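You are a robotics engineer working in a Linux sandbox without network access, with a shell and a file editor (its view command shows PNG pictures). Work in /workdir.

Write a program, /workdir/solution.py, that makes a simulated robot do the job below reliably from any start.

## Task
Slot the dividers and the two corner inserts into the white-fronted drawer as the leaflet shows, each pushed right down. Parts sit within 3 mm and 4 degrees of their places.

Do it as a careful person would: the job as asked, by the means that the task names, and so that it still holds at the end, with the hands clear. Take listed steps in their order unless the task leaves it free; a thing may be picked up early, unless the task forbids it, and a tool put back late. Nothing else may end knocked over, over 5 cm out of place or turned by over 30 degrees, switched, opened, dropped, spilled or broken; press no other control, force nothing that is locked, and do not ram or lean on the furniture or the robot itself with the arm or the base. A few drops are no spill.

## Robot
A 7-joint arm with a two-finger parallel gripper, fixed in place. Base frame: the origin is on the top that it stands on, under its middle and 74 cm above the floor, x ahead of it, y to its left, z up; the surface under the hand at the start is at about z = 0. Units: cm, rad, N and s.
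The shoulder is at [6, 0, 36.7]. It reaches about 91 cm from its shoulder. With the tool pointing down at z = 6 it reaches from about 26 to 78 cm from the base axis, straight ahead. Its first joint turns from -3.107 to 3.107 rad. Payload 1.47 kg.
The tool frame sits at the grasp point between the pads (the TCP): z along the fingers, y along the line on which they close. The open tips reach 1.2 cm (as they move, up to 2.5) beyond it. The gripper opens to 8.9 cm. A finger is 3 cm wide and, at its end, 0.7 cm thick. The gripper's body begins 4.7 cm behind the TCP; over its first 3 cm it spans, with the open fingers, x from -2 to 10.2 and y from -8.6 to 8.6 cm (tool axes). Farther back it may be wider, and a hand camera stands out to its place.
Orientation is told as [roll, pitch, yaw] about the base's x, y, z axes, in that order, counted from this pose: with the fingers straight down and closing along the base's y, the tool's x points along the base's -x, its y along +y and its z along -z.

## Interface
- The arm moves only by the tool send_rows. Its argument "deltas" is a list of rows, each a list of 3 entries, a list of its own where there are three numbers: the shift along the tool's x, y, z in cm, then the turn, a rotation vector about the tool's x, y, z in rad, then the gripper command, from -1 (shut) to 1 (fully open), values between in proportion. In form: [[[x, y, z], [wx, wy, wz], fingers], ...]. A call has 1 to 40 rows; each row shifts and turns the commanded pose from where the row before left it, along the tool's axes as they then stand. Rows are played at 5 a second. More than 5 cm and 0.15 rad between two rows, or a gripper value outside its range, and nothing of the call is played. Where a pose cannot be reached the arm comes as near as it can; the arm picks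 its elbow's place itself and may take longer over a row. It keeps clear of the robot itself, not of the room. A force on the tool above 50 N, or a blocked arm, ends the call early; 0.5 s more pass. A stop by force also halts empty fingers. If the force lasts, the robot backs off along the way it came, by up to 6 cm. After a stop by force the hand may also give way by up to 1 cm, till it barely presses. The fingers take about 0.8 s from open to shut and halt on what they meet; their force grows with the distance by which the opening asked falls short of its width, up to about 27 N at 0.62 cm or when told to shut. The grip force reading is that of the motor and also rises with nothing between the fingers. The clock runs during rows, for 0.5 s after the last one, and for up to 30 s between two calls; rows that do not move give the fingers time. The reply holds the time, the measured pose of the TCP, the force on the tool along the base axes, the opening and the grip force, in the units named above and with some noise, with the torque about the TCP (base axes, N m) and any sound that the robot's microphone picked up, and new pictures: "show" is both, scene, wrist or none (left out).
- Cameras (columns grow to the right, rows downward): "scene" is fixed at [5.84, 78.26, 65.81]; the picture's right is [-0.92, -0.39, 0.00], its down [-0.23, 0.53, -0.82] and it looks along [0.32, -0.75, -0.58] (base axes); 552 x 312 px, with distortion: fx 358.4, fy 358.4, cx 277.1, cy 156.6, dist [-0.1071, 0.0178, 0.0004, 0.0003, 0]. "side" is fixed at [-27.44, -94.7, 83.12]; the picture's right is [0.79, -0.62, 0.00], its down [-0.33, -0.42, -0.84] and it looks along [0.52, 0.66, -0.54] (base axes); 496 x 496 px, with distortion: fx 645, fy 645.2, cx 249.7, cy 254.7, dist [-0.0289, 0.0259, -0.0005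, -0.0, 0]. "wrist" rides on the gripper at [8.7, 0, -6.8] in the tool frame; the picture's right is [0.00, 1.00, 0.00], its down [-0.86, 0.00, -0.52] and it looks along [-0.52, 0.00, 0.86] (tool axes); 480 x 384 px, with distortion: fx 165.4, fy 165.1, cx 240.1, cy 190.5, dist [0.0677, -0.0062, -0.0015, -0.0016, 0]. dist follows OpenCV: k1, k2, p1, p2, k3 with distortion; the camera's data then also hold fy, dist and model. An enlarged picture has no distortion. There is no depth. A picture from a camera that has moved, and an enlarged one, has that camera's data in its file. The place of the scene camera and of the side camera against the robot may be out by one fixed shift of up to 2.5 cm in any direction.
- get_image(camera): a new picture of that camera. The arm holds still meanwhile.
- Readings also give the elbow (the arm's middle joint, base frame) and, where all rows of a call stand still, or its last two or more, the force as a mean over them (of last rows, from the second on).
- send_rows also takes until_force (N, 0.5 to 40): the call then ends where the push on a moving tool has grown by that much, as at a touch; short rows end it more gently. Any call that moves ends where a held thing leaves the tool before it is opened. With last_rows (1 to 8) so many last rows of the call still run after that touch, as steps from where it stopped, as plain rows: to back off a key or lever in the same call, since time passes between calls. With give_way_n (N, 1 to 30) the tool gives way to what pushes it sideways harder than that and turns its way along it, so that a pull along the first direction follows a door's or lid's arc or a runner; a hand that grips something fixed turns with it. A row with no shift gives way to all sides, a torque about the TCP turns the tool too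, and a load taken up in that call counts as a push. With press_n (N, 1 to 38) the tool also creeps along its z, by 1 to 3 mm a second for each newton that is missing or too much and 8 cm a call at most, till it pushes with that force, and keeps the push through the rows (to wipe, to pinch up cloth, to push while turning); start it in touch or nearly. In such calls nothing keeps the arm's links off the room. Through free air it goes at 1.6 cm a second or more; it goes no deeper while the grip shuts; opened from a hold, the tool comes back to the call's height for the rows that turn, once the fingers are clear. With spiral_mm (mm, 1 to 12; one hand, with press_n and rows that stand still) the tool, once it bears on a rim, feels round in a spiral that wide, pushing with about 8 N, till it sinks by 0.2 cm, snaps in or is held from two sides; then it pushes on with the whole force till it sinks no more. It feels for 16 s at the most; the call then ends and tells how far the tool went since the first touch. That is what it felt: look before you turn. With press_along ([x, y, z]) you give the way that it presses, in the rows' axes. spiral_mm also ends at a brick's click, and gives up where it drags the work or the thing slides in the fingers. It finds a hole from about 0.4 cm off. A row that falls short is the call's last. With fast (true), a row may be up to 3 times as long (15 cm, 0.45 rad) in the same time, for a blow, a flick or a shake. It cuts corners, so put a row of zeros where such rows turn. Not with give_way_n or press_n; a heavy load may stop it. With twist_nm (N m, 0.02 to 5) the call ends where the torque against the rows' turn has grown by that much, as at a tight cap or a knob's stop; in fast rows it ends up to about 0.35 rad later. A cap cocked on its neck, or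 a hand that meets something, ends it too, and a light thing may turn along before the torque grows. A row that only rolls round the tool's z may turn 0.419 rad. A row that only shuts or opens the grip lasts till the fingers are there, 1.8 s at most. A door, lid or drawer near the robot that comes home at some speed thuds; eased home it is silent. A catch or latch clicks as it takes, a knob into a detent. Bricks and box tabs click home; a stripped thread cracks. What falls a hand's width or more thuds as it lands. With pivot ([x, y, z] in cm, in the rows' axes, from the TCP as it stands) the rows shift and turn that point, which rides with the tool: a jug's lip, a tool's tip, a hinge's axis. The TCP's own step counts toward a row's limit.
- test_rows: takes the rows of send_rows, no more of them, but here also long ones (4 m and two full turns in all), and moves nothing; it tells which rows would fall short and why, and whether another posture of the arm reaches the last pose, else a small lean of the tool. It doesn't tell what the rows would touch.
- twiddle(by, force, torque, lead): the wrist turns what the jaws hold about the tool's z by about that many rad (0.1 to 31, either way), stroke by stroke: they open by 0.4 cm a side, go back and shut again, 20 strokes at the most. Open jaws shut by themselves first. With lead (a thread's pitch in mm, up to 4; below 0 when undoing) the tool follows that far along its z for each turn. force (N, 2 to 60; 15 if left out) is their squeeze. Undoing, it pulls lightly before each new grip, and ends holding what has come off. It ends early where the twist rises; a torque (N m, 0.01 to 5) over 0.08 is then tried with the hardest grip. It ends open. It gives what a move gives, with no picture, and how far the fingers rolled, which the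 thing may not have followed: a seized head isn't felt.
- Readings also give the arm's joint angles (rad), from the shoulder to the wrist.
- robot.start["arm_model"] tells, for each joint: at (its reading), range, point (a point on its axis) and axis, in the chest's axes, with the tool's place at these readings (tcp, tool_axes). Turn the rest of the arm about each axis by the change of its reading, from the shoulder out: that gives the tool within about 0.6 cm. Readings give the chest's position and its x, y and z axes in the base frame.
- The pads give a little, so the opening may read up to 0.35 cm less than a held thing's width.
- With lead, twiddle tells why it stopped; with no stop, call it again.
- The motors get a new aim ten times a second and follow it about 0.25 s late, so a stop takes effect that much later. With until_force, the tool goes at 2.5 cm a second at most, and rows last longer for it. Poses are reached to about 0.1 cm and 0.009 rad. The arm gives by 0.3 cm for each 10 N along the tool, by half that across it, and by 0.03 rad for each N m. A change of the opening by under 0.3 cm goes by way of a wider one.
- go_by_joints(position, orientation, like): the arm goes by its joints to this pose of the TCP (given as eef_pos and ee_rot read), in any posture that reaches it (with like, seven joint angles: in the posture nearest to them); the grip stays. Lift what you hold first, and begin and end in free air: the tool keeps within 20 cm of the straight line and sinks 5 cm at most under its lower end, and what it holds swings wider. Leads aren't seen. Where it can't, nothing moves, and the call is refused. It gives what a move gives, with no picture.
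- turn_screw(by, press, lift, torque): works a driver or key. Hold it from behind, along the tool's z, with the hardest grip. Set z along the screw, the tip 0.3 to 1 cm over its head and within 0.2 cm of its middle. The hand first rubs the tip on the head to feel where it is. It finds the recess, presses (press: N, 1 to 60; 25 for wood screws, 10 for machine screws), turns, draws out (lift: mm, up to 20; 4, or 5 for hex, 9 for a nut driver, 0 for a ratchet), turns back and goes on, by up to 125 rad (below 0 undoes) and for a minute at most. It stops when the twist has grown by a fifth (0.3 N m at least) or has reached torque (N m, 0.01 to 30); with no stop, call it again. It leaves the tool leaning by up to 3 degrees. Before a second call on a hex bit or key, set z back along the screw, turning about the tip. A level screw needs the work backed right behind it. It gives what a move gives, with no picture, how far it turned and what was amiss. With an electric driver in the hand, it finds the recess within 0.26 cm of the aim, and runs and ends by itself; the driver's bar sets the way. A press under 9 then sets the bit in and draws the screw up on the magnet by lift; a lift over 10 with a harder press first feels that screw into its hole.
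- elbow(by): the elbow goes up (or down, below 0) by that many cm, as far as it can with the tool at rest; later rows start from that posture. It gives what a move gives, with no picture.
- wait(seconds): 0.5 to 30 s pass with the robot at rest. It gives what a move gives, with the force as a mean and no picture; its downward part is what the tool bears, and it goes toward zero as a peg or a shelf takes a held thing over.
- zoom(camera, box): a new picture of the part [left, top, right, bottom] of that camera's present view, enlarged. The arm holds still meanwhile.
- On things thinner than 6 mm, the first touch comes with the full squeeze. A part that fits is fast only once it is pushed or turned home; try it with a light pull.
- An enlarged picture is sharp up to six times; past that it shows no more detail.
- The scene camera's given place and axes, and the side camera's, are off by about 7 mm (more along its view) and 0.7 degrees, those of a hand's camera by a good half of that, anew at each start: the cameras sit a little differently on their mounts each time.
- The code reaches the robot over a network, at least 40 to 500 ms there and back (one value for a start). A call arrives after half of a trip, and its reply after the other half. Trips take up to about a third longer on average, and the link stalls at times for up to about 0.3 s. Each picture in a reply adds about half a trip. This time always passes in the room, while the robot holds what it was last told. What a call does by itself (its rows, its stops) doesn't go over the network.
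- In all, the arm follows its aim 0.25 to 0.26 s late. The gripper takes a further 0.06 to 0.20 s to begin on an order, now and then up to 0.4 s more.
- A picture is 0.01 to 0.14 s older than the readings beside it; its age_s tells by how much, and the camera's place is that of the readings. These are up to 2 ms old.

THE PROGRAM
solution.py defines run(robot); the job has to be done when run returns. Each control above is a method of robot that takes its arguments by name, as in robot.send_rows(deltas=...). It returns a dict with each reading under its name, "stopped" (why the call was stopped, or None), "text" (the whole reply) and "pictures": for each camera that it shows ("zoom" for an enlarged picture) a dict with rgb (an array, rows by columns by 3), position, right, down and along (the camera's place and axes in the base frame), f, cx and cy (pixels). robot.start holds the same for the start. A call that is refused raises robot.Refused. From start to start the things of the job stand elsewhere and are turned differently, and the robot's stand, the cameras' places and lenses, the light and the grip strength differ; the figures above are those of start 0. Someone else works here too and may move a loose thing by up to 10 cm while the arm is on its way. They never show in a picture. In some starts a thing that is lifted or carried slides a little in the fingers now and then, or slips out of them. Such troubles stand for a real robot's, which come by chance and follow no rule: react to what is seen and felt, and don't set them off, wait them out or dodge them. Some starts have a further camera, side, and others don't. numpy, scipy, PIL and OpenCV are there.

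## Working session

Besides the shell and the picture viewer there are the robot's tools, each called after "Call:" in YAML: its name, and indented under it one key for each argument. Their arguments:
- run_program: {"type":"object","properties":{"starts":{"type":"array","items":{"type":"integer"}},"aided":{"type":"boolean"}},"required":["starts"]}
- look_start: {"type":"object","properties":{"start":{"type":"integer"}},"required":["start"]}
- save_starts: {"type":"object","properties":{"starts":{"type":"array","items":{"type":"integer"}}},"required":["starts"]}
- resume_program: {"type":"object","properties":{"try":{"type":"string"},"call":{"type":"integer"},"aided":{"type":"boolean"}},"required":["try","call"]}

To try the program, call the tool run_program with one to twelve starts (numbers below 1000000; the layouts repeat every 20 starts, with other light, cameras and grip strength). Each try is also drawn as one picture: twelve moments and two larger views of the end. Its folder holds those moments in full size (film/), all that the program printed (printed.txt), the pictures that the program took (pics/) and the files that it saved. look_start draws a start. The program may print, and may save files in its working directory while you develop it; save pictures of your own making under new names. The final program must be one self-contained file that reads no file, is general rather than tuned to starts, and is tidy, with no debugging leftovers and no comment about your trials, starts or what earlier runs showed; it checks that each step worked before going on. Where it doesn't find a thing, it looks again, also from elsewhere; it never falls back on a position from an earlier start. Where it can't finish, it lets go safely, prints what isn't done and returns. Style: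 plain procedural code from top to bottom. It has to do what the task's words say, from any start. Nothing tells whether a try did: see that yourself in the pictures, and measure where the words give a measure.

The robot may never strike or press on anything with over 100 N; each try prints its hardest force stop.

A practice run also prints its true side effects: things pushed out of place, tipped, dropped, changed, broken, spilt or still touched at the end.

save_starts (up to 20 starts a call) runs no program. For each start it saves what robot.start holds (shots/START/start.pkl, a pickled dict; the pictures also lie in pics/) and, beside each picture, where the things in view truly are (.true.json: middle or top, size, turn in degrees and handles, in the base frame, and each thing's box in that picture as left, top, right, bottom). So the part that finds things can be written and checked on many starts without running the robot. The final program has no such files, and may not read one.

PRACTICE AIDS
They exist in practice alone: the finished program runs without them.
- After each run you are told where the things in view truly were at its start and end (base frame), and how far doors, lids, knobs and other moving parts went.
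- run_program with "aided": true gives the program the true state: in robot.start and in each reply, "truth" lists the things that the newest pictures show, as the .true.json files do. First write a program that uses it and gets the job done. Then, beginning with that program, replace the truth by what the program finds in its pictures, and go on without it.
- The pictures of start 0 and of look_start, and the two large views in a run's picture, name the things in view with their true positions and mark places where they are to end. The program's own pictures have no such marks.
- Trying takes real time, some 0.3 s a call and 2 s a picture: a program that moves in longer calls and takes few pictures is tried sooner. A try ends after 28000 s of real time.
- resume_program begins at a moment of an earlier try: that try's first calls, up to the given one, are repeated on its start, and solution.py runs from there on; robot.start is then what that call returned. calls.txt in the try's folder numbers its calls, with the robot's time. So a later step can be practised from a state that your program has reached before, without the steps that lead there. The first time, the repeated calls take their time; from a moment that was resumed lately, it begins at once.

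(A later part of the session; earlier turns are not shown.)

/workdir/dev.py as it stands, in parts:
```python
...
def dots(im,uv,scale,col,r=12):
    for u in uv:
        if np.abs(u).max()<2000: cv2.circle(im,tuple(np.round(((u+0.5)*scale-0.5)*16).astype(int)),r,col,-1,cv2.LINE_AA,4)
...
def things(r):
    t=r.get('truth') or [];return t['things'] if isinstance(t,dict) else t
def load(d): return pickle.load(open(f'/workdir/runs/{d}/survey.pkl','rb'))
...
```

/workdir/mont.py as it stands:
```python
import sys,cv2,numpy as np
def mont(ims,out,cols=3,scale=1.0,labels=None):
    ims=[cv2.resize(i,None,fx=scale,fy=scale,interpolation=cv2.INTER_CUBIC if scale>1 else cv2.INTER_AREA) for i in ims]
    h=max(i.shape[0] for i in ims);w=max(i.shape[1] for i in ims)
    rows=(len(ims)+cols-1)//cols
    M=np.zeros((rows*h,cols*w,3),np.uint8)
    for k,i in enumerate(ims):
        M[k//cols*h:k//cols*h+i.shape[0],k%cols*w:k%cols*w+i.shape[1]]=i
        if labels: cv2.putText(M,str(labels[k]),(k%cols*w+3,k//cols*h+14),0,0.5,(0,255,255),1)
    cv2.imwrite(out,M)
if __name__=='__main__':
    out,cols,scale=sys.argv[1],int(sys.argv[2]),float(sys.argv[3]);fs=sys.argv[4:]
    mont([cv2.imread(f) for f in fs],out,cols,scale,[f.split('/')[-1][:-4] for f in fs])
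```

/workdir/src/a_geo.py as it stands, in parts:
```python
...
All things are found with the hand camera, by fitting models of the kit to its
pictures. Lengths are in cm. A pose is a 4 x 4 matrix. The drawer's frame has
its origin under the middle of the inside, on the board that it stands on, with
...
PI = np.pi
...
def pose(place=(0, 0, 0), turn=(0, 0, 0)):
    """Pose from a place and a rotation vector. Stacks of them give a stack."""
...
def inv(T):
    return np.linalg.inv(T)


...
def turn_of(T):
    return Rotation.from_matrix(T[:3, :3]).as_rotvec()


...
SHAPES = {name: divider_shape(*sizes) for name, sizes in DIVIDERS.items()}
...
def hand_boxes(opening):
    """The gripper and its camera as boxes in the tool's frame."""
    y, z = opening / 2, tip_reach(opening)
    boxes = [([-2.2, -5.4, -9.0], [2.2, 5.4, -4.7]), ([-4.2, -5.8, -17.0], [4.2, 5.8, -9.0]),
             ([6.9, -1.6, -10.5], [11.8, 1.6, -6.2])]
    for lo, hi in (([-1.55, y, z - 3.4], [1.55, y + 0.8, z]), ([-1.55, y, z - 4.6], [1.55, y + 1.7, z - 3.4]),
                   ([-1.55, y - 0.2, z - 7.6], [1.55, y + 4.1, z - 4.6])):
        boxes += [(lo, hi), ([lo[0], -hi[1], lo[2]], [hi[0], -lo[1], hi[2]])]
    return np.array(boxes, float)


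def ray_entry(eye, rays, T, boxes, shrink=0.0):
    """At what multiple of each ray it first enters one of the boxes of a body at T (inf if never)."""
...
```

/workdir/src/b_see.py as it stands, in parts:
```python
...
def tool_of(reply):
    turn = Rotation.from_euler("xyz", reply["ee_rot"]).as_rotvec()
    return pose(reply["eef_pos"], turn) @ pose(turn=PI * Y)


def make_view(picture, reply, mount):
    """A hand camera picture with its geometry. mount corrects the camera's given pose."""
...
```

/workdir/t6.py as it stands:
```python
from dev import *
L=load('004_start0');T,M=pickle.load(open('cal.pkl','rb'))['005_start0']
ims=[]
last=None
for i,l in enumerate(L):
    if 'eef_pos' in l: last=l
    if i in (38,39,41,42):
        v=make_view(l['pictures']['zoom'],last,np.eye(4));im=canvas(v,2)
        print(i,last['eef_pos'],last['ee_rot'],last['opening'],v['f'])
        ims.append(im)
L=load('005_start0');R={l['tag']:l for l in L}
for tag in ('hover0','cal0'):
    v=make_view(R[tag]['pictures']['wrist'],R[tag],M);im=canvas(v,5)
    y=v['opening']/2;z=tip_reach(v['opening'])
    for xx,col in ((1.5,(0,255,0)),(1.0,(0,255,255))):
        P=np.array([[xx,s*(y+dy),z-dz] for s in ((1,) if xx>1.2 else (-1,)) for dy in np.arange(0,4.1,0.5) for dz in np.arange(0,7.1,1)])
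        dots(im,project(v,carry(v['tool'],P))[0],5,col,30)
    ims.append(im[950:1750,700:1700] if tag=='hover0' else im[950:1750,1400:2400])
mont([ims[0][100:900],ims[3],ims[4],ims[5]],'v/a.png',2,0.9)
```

View /workdir/v/a.png

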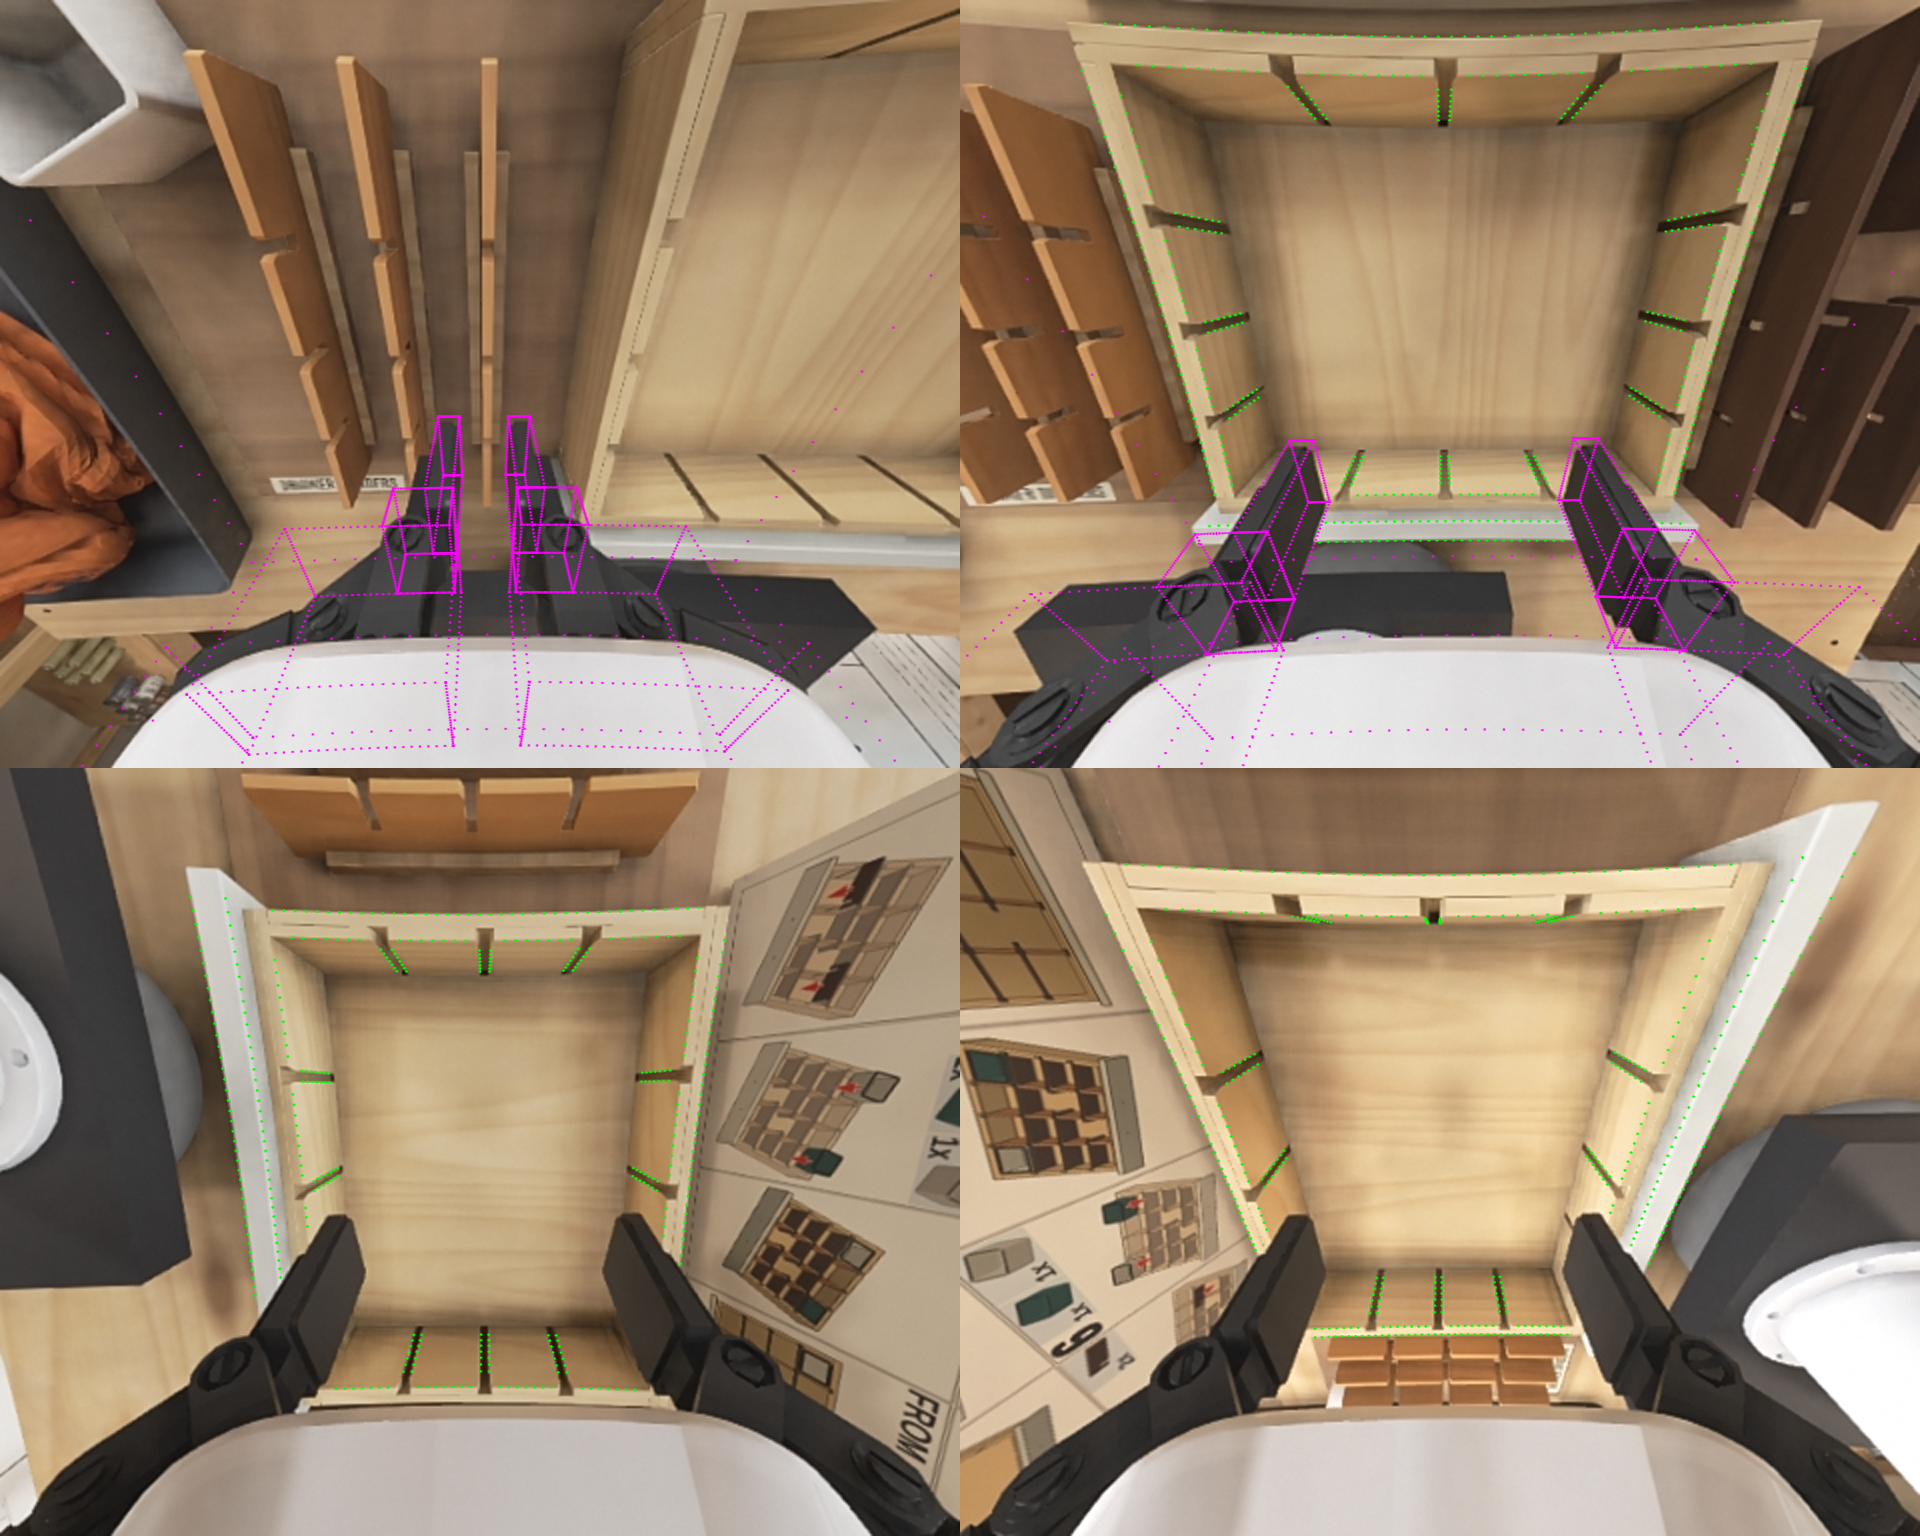

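```bash
cd /workdir && sed -i "s/if 'eef_pos' in l: last=l/if 'eef_pos' in l: last=dict(l,opening=l.get('opening',1))/" t6.py && python t6.py && cp v/a.png v/b.png
```

```text
38 [33.92, 1.99, 20.05] [-0.003, -0.004, 3.14] 1 [3552.6 3552.6]
39 [33.92, 1.99, 20.05] [-0.003, -0.004, 3.14] 1 [1993.5 1993.5]
41 [34.04, 1.93, 20.03] [0.0, 0.0, 2.363] 1 [3552.6 3552.6]
42 [34.04, 1.93, 20.03] [0.0, 0.0, 2.363] 1 [1993.5 1993.5]
```

View /workdir/v/b.png

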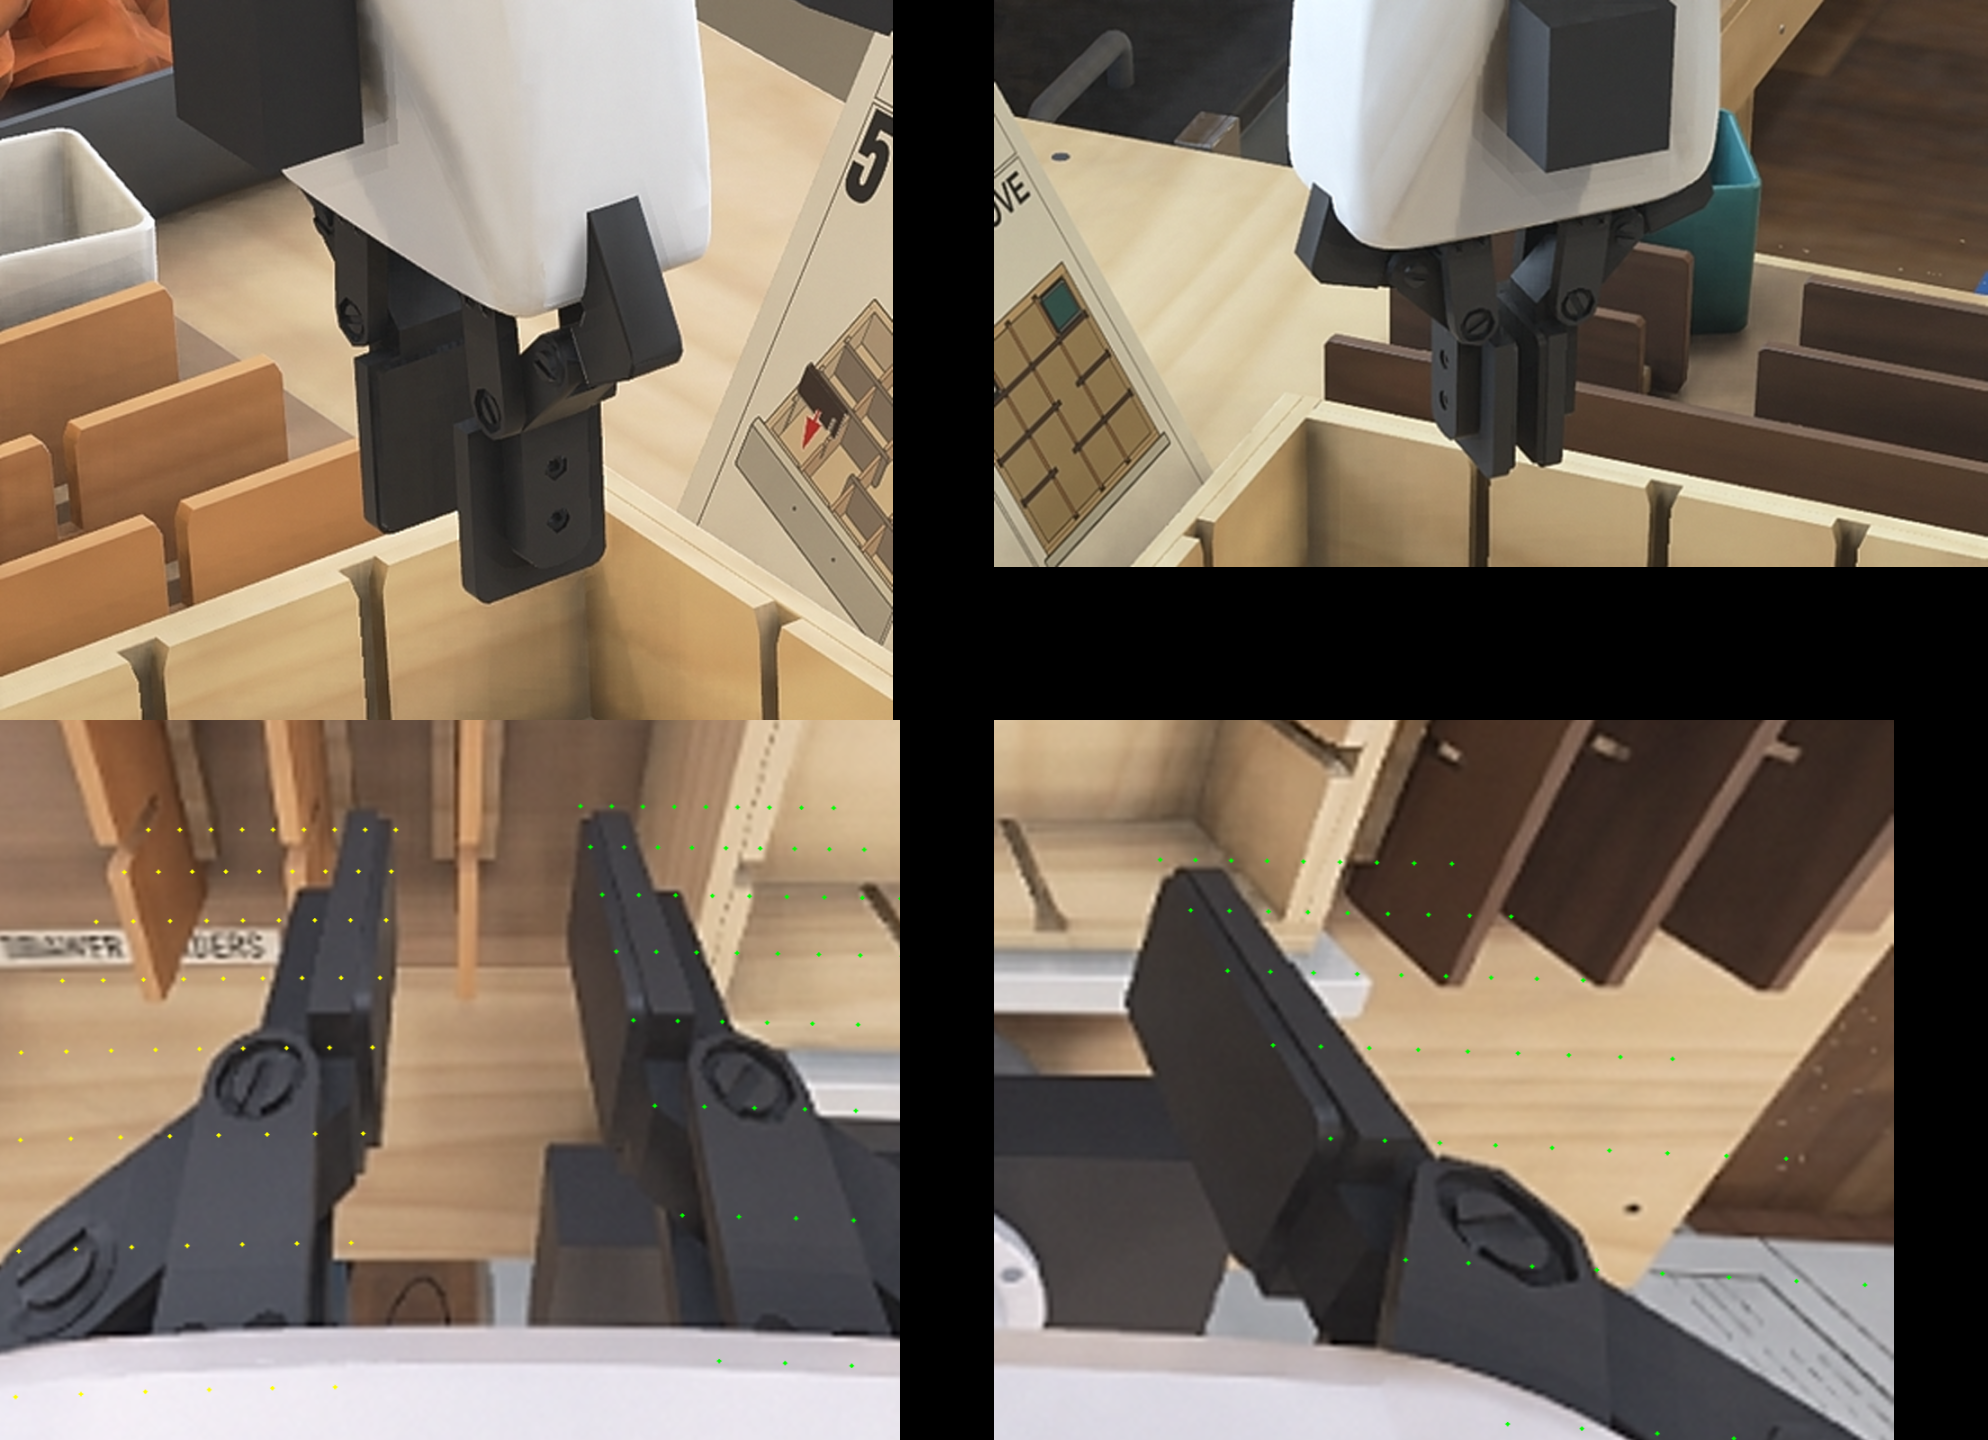

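```bash
cd /workdir && python - <<'E'
s=open('src/a_geo.py').read()
a=s.index("    for lo, hi in (([-1.55, y, z - 3.4]");b=s.index("        boxes += [(lo, hi), ([lo[0]")
s=s[:a]+'''    for lo, hi in (([-1.55, y, z - 4.0], [1.55, y + 0.72, z]), ([-0.95, y, z - 4.0], [0.95, y + 1.3, z - 1.1]),
                   ([-1.6, y, z - 5.0], [1.6, y + 1.8, z - 3.9]), ([-1.6, y, z - 8.0], [1.6, y + 4.1, z - 5.0])):
'''+s[b:]
open('src/a_geo.py','w').write(s)
E
cat >> dev.py <<'E'
KIND={'lengthwise divider':'lengthwise','long cross divider':'long','medium cross divider':'medium','short cross divider':'short'}
def true_parts(r,yc):
    out=[]
    for t in things(r):
        if t['name'] in KIND: out.append((KIND[t['name']],pose(t['centre'],np.radians(t['yaw'])*Z),t))
        if t['name']=='corner insert': out.append(('white' if t['centre'][1]>yc else 'teal',pose(t['centre'],np.radians(t['yaw'])*Z),t))
    return out
E
cat > t7.py <<'E'
from dev import *
import matplotlib; matplotlib.use('Agg'); import matplotlib.pyplot as plt
cal=pickle.load(open('cal.pkl','rb'))
fig,ax=plt.subplots(4,5,figsize=(20,14));ax=ax.reshape(2,10).T
cols=dict(drawer='y',front='c',board='k',orange='orange',walnut='r',white='b',teal='g',hand='m')
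for n,(d,(T,M)) in enumerate(cal.items()):
    L=load(d);R={l['tag']:l for l in L};yc=round(T[1,3])
    S={k:[] for k in cols}
    for tag in ('over','cal0','hover0','hover3','hover4','find0','find1'):
        if tag not in R: continue
        v=make_view(R[tag]['pictures']['wrist'],R[tag],M)
        g=np.stack(np.meshgrid(np.arange(0,480,2),np.arange(0,384,2)),-1).reshape(-1,2).astype(float)
        K=np.array([[v['f'][0],0,v['centre'][0]],[0,v['f'][1],v['centre'][1]],[0,0,1]])
        q=cv2.undistortPoints(g[:,None],K,v['dist'])[:,0];rays=np.c_[q,np.ones(len(q))]@v['camera'][:3,:3].T;eye=v['camera'][:3,3]
        B=[('drawer',T,SHAPES['drawer']['boxes'][1:]),('front',T,SHAPES['drawer']['boxes'][:1]),('board',pose([33.5,yc,0]),np.array([[[-17,-44,0],[17,44,0.9]]])),('hand',v['tool'],hand_boxes(v['opening']))]
        B+=[(SHAPES[k]['colour'],P,SHAPES[k]['boxes']) for k,P,t in true_parts(R[tag],yc)]
        D=np.array([ray_entry(eye,rays,P,b) for _,P,b in B]);lab=np.where(np.isfinite(D.min(0)),D.argmin(0),-1).reshape(192,240)
        for i,(name,_,_) in enumerate(B):
            m=cv2.erode((lab==i).astype(np.uint8),np.ones((3,3)))>0;S[name].append(v['image'][::2,::2][m])
    ref=np.median(np.vstack(S['drawer']),0);print(d,np.exp(ref)-16,[ (k,np.median(np.vstack(S[k]),0)-ref) for k in ('board','orange','walnut')])
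    for k in cols:
        if k=='hand':continue
        a=np.vstack(S[k])-ref;a=a[np.random.permutation(len(a))[:700]]
        ax[n,0].scatter(a[:,0]-a[:,1],a[:,1]-a[:,2],s=2,c=cols[k]);ax[n,1].scatter(a[:,0]-a[:,1],a.mean(1),s=2,c=cols[k])
    ax[n,0].set_xlim(-.5,.6);ax[n,0].set_ylim(-.5,.5);ax[n,1].set_xlim(-.5,.6);ax[n,1].set_ylim(-2,.5);ax[n,0].set_title(d);ax[n,0].grid();ax[n,1].grid()
plt.tight_layout();plt.savefig('v/a.png',dpi=90)
E
python t7.py
```

```text
Traceback (most recent call last):
  File "/workdir/t7.py", line 2, in <module>
    import matplotlib; matplotlib.use('Agg'); import matplotlib.pyplot as plt
    ^^^^^^^^^^^^^^^^^
ModuleNotFoundError: No module named 'matplotlib'
```

```bash
cd /workdir && python - <<'E'
s=open('t7.py').read()
s=s.replace("import matplotlib; matplotlib.use('Agg'); import matplotlib.pyplot as plt\n","").replace("fig,ax=plt.subplots(4,5,figsize=(20,14));ax=ax.reshape(2,10).T\n","A=[];Bm=[];ALL={}\n")
s=s.replace("cols=dict(drawer='y',front='c',board='k',orange='orange',walnut='r',white='b',teal='g',hand='m')","cols=dict(drawer=(0,220,220),front=(255,255,0),board=(0,0,0),orange=(0,128,255),walnut=(0,0,255),white=(255,0,0),teal=(0,160,0),hand=0)")
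a=s.index("    for k in cols:\n        if k=='hand'")
s=s[:a]+'''    ALL[d]=(ref,{k:np.vstack(S[k])[::3] for k in S})
    i1=np.full((360,360,3),255,np.uint8);i2=i1.copy()
    for im in (i1,i2):
        for t in range(0,360,30): cv2.line(im,(t,0),(t,360),(230,230,230) if t!=150 else (150,150,150));cv2.line(im,(0,t),(360,t),(230,230,230) if t!=150 else (150,150,150))
    for k in cols:
        if k=='hand':continue
        a=np.vstack(S[k])-ref;a=a[np.random.permutation(len(a))[:900]]
        dots(i1,np.c_[150+300*(a[:,0]-a[:,1]),150-300*(a[:,1]-a[:,2])],1,cols[k],10);dots(i2,np.c_[150+300*(a[:,0]-a[:,1]),60-150*a.mean(1)],1,cols[k],10)
    A.append(i1);Bm.append(i2)
mont(A[:5]+Bm[:5]+A[5:]+Bm[5:],'v/a.png',5,1)
pickle.dump(ALL,open('col.pkl','wb'))
'''
open('t7.py','w').write(s)
E
python t7.py
```

```text
005_start0 [188. 156. 121.] [('board', array([-0.328, -0.368, -0.325], dtype=float32)), ('orange', array([-0.231, -0.42 , -0.589], dtype=float32)), ('walnut', array([-0.875, -0.989, -0.95 ], dtype=float32))]
007_start10 [190. 156. 113.] [('board', array([-0.331, -0.377, -0.327], dtype=float32)), ('orange', array([-0.198, -0.438, -0.655], dtype=float32)), ('walnut', array([-0.851, -0.943, -0.89 ], dtype=float32))]
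007_start11 [204. 182. 139.] [('board', array([-0.258, -0.332, -0.281], dtype=float32)), ('orange', array([-0.201, -0.436, -0.625], dtype=float32)), ('walnut', array([-0.916, -1.054, -1.036], dtype=float32))]
007_start12 [169. 148. 116.] [('board', array([-0.272, -0.312, -0.288], dtype=float32)), ('orange', array([-0.293, -0.505, -0.724], dtype=float32)), ('walnut', array([-0.864, -0.973, -0.951], dtype=float32))]
007_start13 [164. 147. 118.] [('board', array([-0.303, -0.332, -0.293], dtype=float32)), ('orange', array([-0.28 , -0.479, -0.664], dtype=float32)), ('walnut', array([-0.786, -0.889, -0.872], dtype=float32))]
007_start14 [191. 164. 126.] [('board', array([-0.27 , -0.295, -0.255], dtype=float32)), ('orange', array([-0.233, -0.414, -0.586], dtype=float32)), ('walnut', array([-0.844, -0.944, -0.913], dtype=float32))]
007_start15 [188. 154. 113.] [('board', array([-0.275, -0.307, -0.285], dtype=float32)), ('orange', array([-0.307, -0.501, -0.67 ], dtype=float32)), ('walnut', array([-0.936, -1.041, -0.968], dtype=float32))]
007_start16 [171. 155. 124.] [('board', array([-0.289, -0.329, -0.297], dtype=float32)), ('orange', array([-0.275, -0.46 , -0.624], dtype=float32)), ('walnut', array([-0.927, -1.031, -1.01 ], dtype=float32))]
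007_start17 [182. 152. 122.] [('board', array([-0.325, -0.353, -0.322], dtype=float32)), ('orange', array([-0.291, -0.489, -0.665], dtype=float32)), ('walnut', array([-0.834, -0.934, -0.902], dtype=float32))]
007_start7 [173. 142. 106.] [('board', array([-0.245, -0.283, -0.25 ], dtype=float32)), ('orange', array([-0.245, -0.428, -0.599], dtype=float32)), ('walnut', array([-0.872, -0.985, -0.954], dtype=float32))]
```

View /workdir/v/a.png

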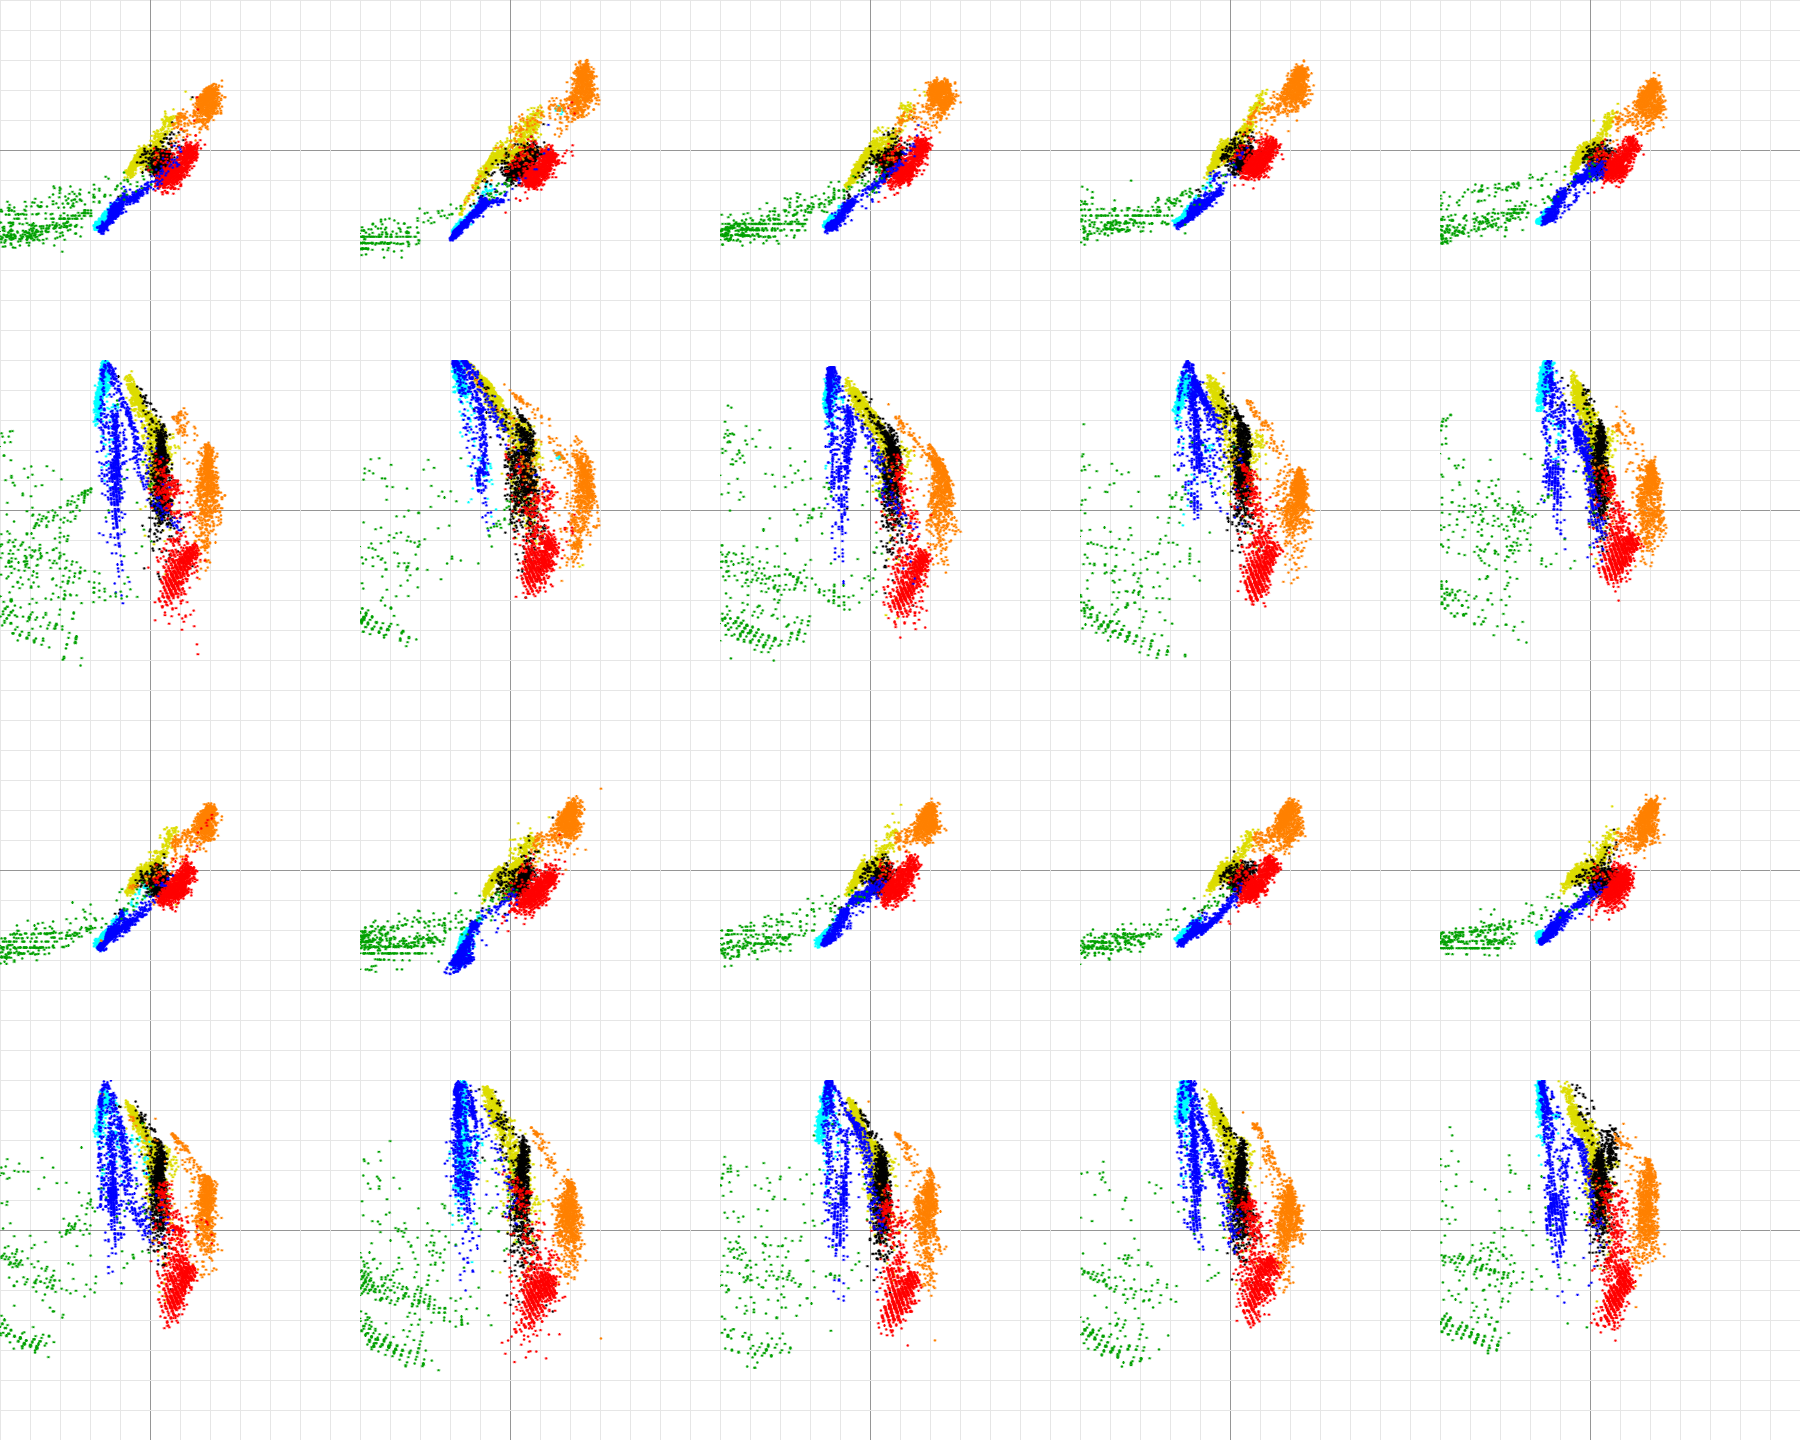

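```bash
cd /workdir && cat src/a_geo.py src/b_see.py > solution.py && cat >> solution.py <<'E'

def run(robot):
    np.set_printoptions(precision=4,suppress=True,linewidth=170)
    O=[0,0,0]
    r=robot.go_by_joints(position=[34.33,-3.27,16],orientation=[0,0,PI],like=[0,-0.6,0,2.8,0,0.9,0])
    def pr(tag,r): print(tag,r['time'],r['eef_pos'],r['ee_rot'])
    pr('gbj',r)
    for i in range(3): pr('still',robot.send_rows(deltas=[[O,O,1]]))
    for i in range(7): pr('y+.03',robot.send_rows(deltas=[[[0,0.03,0],O,1],[O,O,1],[O,O,1]]))
    for i in range(4): pr('y-.03',robot.send_rows(deltas=[[[0,-0.03,0],O,1],[O,O,1],[O,O,1]]))
    for i in range(8): pr('w+.002',robot.send_rows(deltas=[[O,[0,0,0.002],1],[O,O,1],[O,O,1]]))
    for i in range(4): pr('w-.002',robot.send_rows(deltas=[[O,[0,0,-0.002],1],[O,O,1],[O,O,1]]))
    for k in range(2):
        s=1-2*k
        pr('big',robot.send_rows(deltas=[[[0,0,0],[0,0,s*PI/2/12],1]]*12))
        for i in range(4): pr('still',robot.send_rows(deltas=[[O,O,1]]))
    for k in range(2):
        s=1-2*k
        pr('bigy',robot.send_rows(deltas=[[[0,4*s,0],O,1]]*5))
        for i in range(3): pr('still',robot.send_rows(deltas=[[O,O,1]]))
    r=robot.get_image(camera='wrist');print(r.keys());print(r['text'])
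    r=robot.test_rows(deltas=[[[10,0,0],O,1],[[-30,0,0],O,1]]);print(r)
    r=robot.wait(seconds=0.5);print(r['text'])
E
```

```text
(no output)
```

Call:
run_program:
  starts: [1]

```text
start 1: the program ran to its end; ended at 71 s after 48 calls; force stops 0; side effects: none; picture: runs/008_start1/film.png
truly, at the start (base frame, cm): lengthwise divider middle [33.5, 4.8, 3.7], turned 0.0 degrees; lengthwise divider middle [33.5, 10.0, 3.7], turned 0.0 degrees; lengthwise divider middle [33.5, 15.2, 3.7], turned 0.0 degrees; long cross divider middle [33.5, -40.8, 3.7], turned 0.0 degrees; medium cross divider middle [26.7, -46.0, 3.7], turned 0.0 degrees; medium cross divider middle [26.7, -51.2, 3.7], turned 0.0 degrees; short cross divider middle [44.0, -46.0, 3.7], turned 0.0 degrees; short cross divider middle [44.0, -51.2, 3.7], turned 0.0 degrees; corner insert middle [47.0, 21.6, 4.0], turned -124.0 degrees; corner insert middle [35.6, -60.6, 4.0], turned 99.0 degrees; maple drawer box middle [33.5, -18.0, 5.0], turned -90.0 degrees; drawer job board middle [33.5, -18.0, 1.0], turned -90.0 degrees; drawer leaflet middle [61.8, -18.0, 13.3], turned -90.0 degrees
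truly, at the end (base frame, cm): lengthwise divider middle [33.5, 4.8, 3.7], turned 0.0 degrees; lengthwise divider middle [33.5, 10.0, 3.7], turned 0.0 degrees; lengthwise divider middle [33.5, 15.2, 3.7], turned 0.0 degrees; long cross divider middle [33.5, -40.8, 3.7], turned 0.0 degrees; medium cross divider middle [26.7, -46.0, 3.7], turned 0.0 degrees; medium cross divider middle [26.7, -51.2, 3.7], turned 0.0 degrees; short cross divider middle [44.0, -46.0, 3.7], turned 0.0 degrees; short cross divider middle [44.0, -51.2, 3.7], turned 0.0 degrees; corner insert middle [47.0, 21.6, 4.0], turned -124.0 degrees; corner insert middle [35.6, -60.6, 4.0], turned 99.0 degrees; maple drawer box middle [33.5, -18.0, 5.0], turned -90.0 degrees; drawer job board middle [33.5, -18.0, 1.0], turned -90.0 degrees; drawer leaflet middle [61.8, -18.0, 13.3], turned -90.0 degrees
4.34, -3.35, 15.98] [0.0, -0.005, -3.14]
y-.03 23.6 [34.34, -3.35, 15.98] [0.0, -0.005, -3.14]
w+.002 25.1 [34.34, -3.35, 15.98] [0.0, -0.005, -3.14]
w+.002 26.6 [34.34, -3.35, 15.98] [0.0, -0.005, -3.14]
w+.002 28.1 [34.33, -3.22, 15.98] [0.0, -0.005, 3.134]
w+.002 29.6 [34.34, -3.22, 15.98] [0.0, -0.005, 3.134]
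w+.002 31.2 [34.34, -3.22, 15.98] [0.0, -0.005, 3.134]
w+.002 32.7 [34.33, -3.21, 16.09] [0.0, -0.005, 3.134]
w+.002 34.2 [34.31, -3.37, 16.07] [0.0, -0.005, 3.134]
w+.002 35.7 [34.31, -3.37, 16.07] [0.0, -0.005, 3.126]
w-.002 37.2 [34.31, -3.37, 16.07] [0.0, -0.005, 3.126]
w-.002 38.8 [34.23, -3.26, 16.06] [0.0, -0.005, 3.126]
w-.002 40.4 [34.3, -3.36, 16.05] [0.0, -0.005, 3.135]
w-.002 41.9 [34.3, -3.36, 16.05] [0.0, -0.005, 3.135]
big 45.2 [34.35, -3.39, 15.98] [0.0, 0.0, 1.559]
still 46.4 [34.34, -3.4, 15.98] [0.0, 0.0, 1.562]
still 47.5 [34.34, -3.39, 15.98] [0.0, 0.0, 1.562]
still 48.6 [34.34, -3.39, 15.98] [0.0, 0.0, 1.562]
still 49.9 [34.34, -3.39, 15.98] [0.0, 0.0, 1.562]
big 53.2 [34.37, -3.33, 16.03] [0.003, 0.002, 3.133]
still 54.3 [34.36, -3.33, 16.02] [0.004, 0.002, 3.13]
still 55.4 [34.36, -3.33, 16.02] [0.004, 0.002, 3.13]
still 56.6 [34.36, -3.33, 16.02] [0.004, 0.002, 3.13]
still 57.7 [34.36, -3.33, 16.02] [0.004, 0.002, 3.13]
bigy 59.7 [33.98, -22.99, 15.91] [-0.003, 0.002, 3.133]
still 60.8 [34.05, -22.93, 15.84] [0.0, 0.0, 3.133]
still 62.0 [34.05, -22.94, 15.84] [0.0, 0.0, 3.133]
still 63.1 [34.05, -22.94, 15.84] [0.0, 0.0, 3.133]
bigy 65.1 [34.1, -3.22, 16.21] [0.002, 0.0, 3.134]
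still 66.3 [34.12, -3.27, 16.21] [0.0, 0.0, 3.133]
still 67.4 [34.12, -3.27, 16.21] [0.0, 0.0, 3.133]
still 68.5 [34.12, -3.27, 16.21] [0.0, 0.0, 3.133]
dict_keys(['stopped', 'text', 'taken', 'pictures'])
taken
{'stopped': None, 'text': 'would fall short: row 2 (row 2: joint 2, 4 at its end (1 is at the shoulder); short by 7.8 cm and 0.0 rad; no clear posture reaches the last pose from here)', 'would fall short': 'row 2 (row 2: joint 2, 4 at its end (1 is at the shoulder); short by 7.8 cm and 0.0 rad; no clear posture reaches the last pose from here)', 'pictures': {}}
time: 70.9
eef_pos: [34.12, -3.27, 16.21]
ee_rot: [0.0, 0.0, 3.133]
force: [-0.3, 0.8, -0.3]
mean force: [-0.16, -0.16, -0.01]
wrist_torque: [0.02, -0.02, -0.02]
opening: 8.86
finger_force: 0.1
joint angles: [0.162, -0.311, -0.319, 2.897, -0.187, 0.548, 0.024]
elbow: [2.13, -2.4, 66.26]
chest position: [-0.0, -0.0, 36.72]
chest axes: [[1.0, 0.0, 0.0], [0.0, 1.0, 0.0], [0.0, 0.0, 1.0]]
```

```bash
cd /workdir && head -18 runs/008_start1/printed.txt
```

```text
gbj 3.4 [34.29, -3.28, 15.93] [0.0, -0.005, -3.138]
still 4.5 [34.33, -3.3, 15.96] [0.0, -0.005, -3.14]
still 5.6 [34.32, -3.3, 15.96] [0.0, -0.005, -3.14]
still 6.7 [34.32, -3.3, 15.96] [0.0, -0.005, -3.14]
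y+.03 8.3 [34.33, -3.27, 16.07] [0.0, -0.005, -3.14]
y+.03 9.8 [34.32, -3.27, 16.06] [0.0, -0.005, -3.14]
y+.03 11.4 [34.33, -3.34, 16.0] [0.0, -0.005, -3.14]
y+.03 12.9 [34.33, -3.34, 15.99] [0.0, -0.005, -3.14]
y+.03 14.4 [34.33, -3.34, 15.99] [0.0, -0.005, -3.14]
y+.03 16.0 [34.33, -3.34, 15.99] [0.0, -0.005, -3.14]
y+.03 17.5 [34.33, -3.34, 15.99] [0.0, -0.005, -3.14]
y-.03 19.1 [34.41, -3.42, 15.99] [0.0, -0.005, -3.14]
y-.03 20.6 [34.41, -3.42, 15.99] [0.0, -0.005, -3.14]
y-.03 22.1 [34.34, -3.35, 15.98] [0.0, -0.005, -3.14]
y-.03 23.6 [34.34, -3.35, 15.98] [0.0, -0.005, -3.14]
w+.002 25.1 [34.34, -3.35, 15.98] [0.0, -0.005, -3.14]
w+.002 26.6 [34.34, -3.35, 15.98] [0.0, -0.005, -3.14]
w+.002 28.1 [34.33, -3.22, 15.98] [0.0, -0.005, 3.134]
```

```bash
cd /workdir && cat src/a_geo.py src/b_see.py > solution.py && cat >> solution.py <<'E'

def run(robot):
    np.set_printoptions(precision=3,suppress=True,linewidth=170)
    O=[0,0,0];f=open('log.txt','w')
    r=robot.go_by_joints(position=[36.33,-3.27,16],orientation=[0,0,PI],like=[0,-0.6,0,2.8,0,0.9,0])
    r=robot.send_rows(deltas=[[O,O,1]]*2)
    S={'aim':tool_of(r)}
    def mv(tag,d,w,n=1,still=2):
        last=tool_of(S.get('r',r))
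        for i in range(n): S['aim']=S['aim']@pose(d,w)
        S['r']=q=robot.send_rows(deltas=[[d,w,1]]*n+[[O,O,1]]*still)
        T=tool_of(q);e=inv(S['aim'])@T;want=last
        for i in range(n): want=want@pose(d,w)
        e2=inv(want)@T
        print(tag,q['time'],q['eef_pos'],q['ee_rot'],'| vs aim',e[:3,3].round(2),turn_of(e)*1000//1,'| vs last',e2[:3,3].round(2),turn_of(e2)*1000//1,file=f)
    for k in range(4): mv('big',[0,4*(1-2*(k%2)),0],O,5,3)
    for k in range(4): mv('mid',[0,2*(1-2*(k%2)),0],O,1,2)
    for k in range(8): mv('y.1',[0,0.1,0],O)
    for k in range(8): mv('y-.1',[0,-0.1,0],O)
    for k in range(6): mv('x.05',[0.05,0,0],O)
    for k in range(6): mv('z.05',[0,0,0.05],O)
    for k in range(6): mv('wx',O,[0.004,0,0])
    for k in range(6): mv('wz',O,[0,0,0.004])
    for k in range(4): mv('z.5',[0,0,0.5*(1-2*(k%2))],O,6,2)
    for k in range(2): mv('big0',[0,4*(1-2*(k%2)),0],O,5,0);mv('st',O,O,1,1)
    f.close()
E
```

```text
(no output)
```

Call:
run_program:
  starts: [1]

```text
start 1: the program ran to its end; ended at 100 s after 58 calls; force stops 0; side effects: none; picture: runs/009_start1/film.png
truly, at the start (base frame, cm): lengthwise divider middle [33.5, 4.8, 3.7], turned 0.0 degrees; lengthwise divider middle [33.5, 10.0, 3.7], turned 0.0 degrees; lengthwise divider middle [33.5, 15.2, 3.7], turned 0.0 degrees; long cross divider middle [33.5, -40.8, 3.7], turned 0.0 degrees; medium cross divider middle [26.7, -46.0, 3.7], turned 0.0 degrees; medium cross divider middle [26.7, -51.2, 3.7], turned 0.0 degrees; short cross divider middle [44.0, -46.0, 3.7], turned 0.0 degrees; short cross divider middle [44.0, -51.2, 3.7], turned 0.0 degrees; corner insert middle [47.0, 21.6, 4.0], turned -124.0 degrees; corner insert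 middle [35.6, -60.6, 4.0], turned 99.0 degrees; maple drawer box middle [33.5, -18.0, 5.0], turned -90.0 degrees; drawer job board middle [33.5, -18.0, 1.0], turned -90.0 degrees; drawer leaflet middle [61.8, -18.0, 13.3], turned -90.0 degrees
truly, at the end (base frame, cm): lengthwise divider middle [33.5, 4.8, 3.7], turned 0.0 degrees; lengthwise divider middle [33.5, 10.0, 3.7], turned 0.0 degrees; lengthwise divider middle [33.5, 15.2, 3.7], turned 0.0 degrees; long cross divider middle [33.5, -40.8, 3.7], turned 0.0 degrees; medium cross divider middle [26.7, -46.0, 3.7], turned 0.0 degrees; medium cross divider middle [26.7, -51.2, 3.7], turned 0.0 degrees; short cross divider middle [44.0, -46.0, 3.7], turned 0.0 degrees; short cross divider middle [44.0, -51.2, 3.7], turned 0.0 degrees; corner insert middle [47.0, 21.6, 4.0], turned -124.0 degrees; corner insert middle [35.6, -60.6, 4.0], turned 99.0 degrees; maple drawer box middle [33.5, -18.0, 5.0], turned -90.0 degrees; drawer job board middle [33.5, -18.0, 1.0], turned -90.0 degrees; drawer leaflet middle [61.8, -18.0, 13.3], turned -90.0 degrees
```

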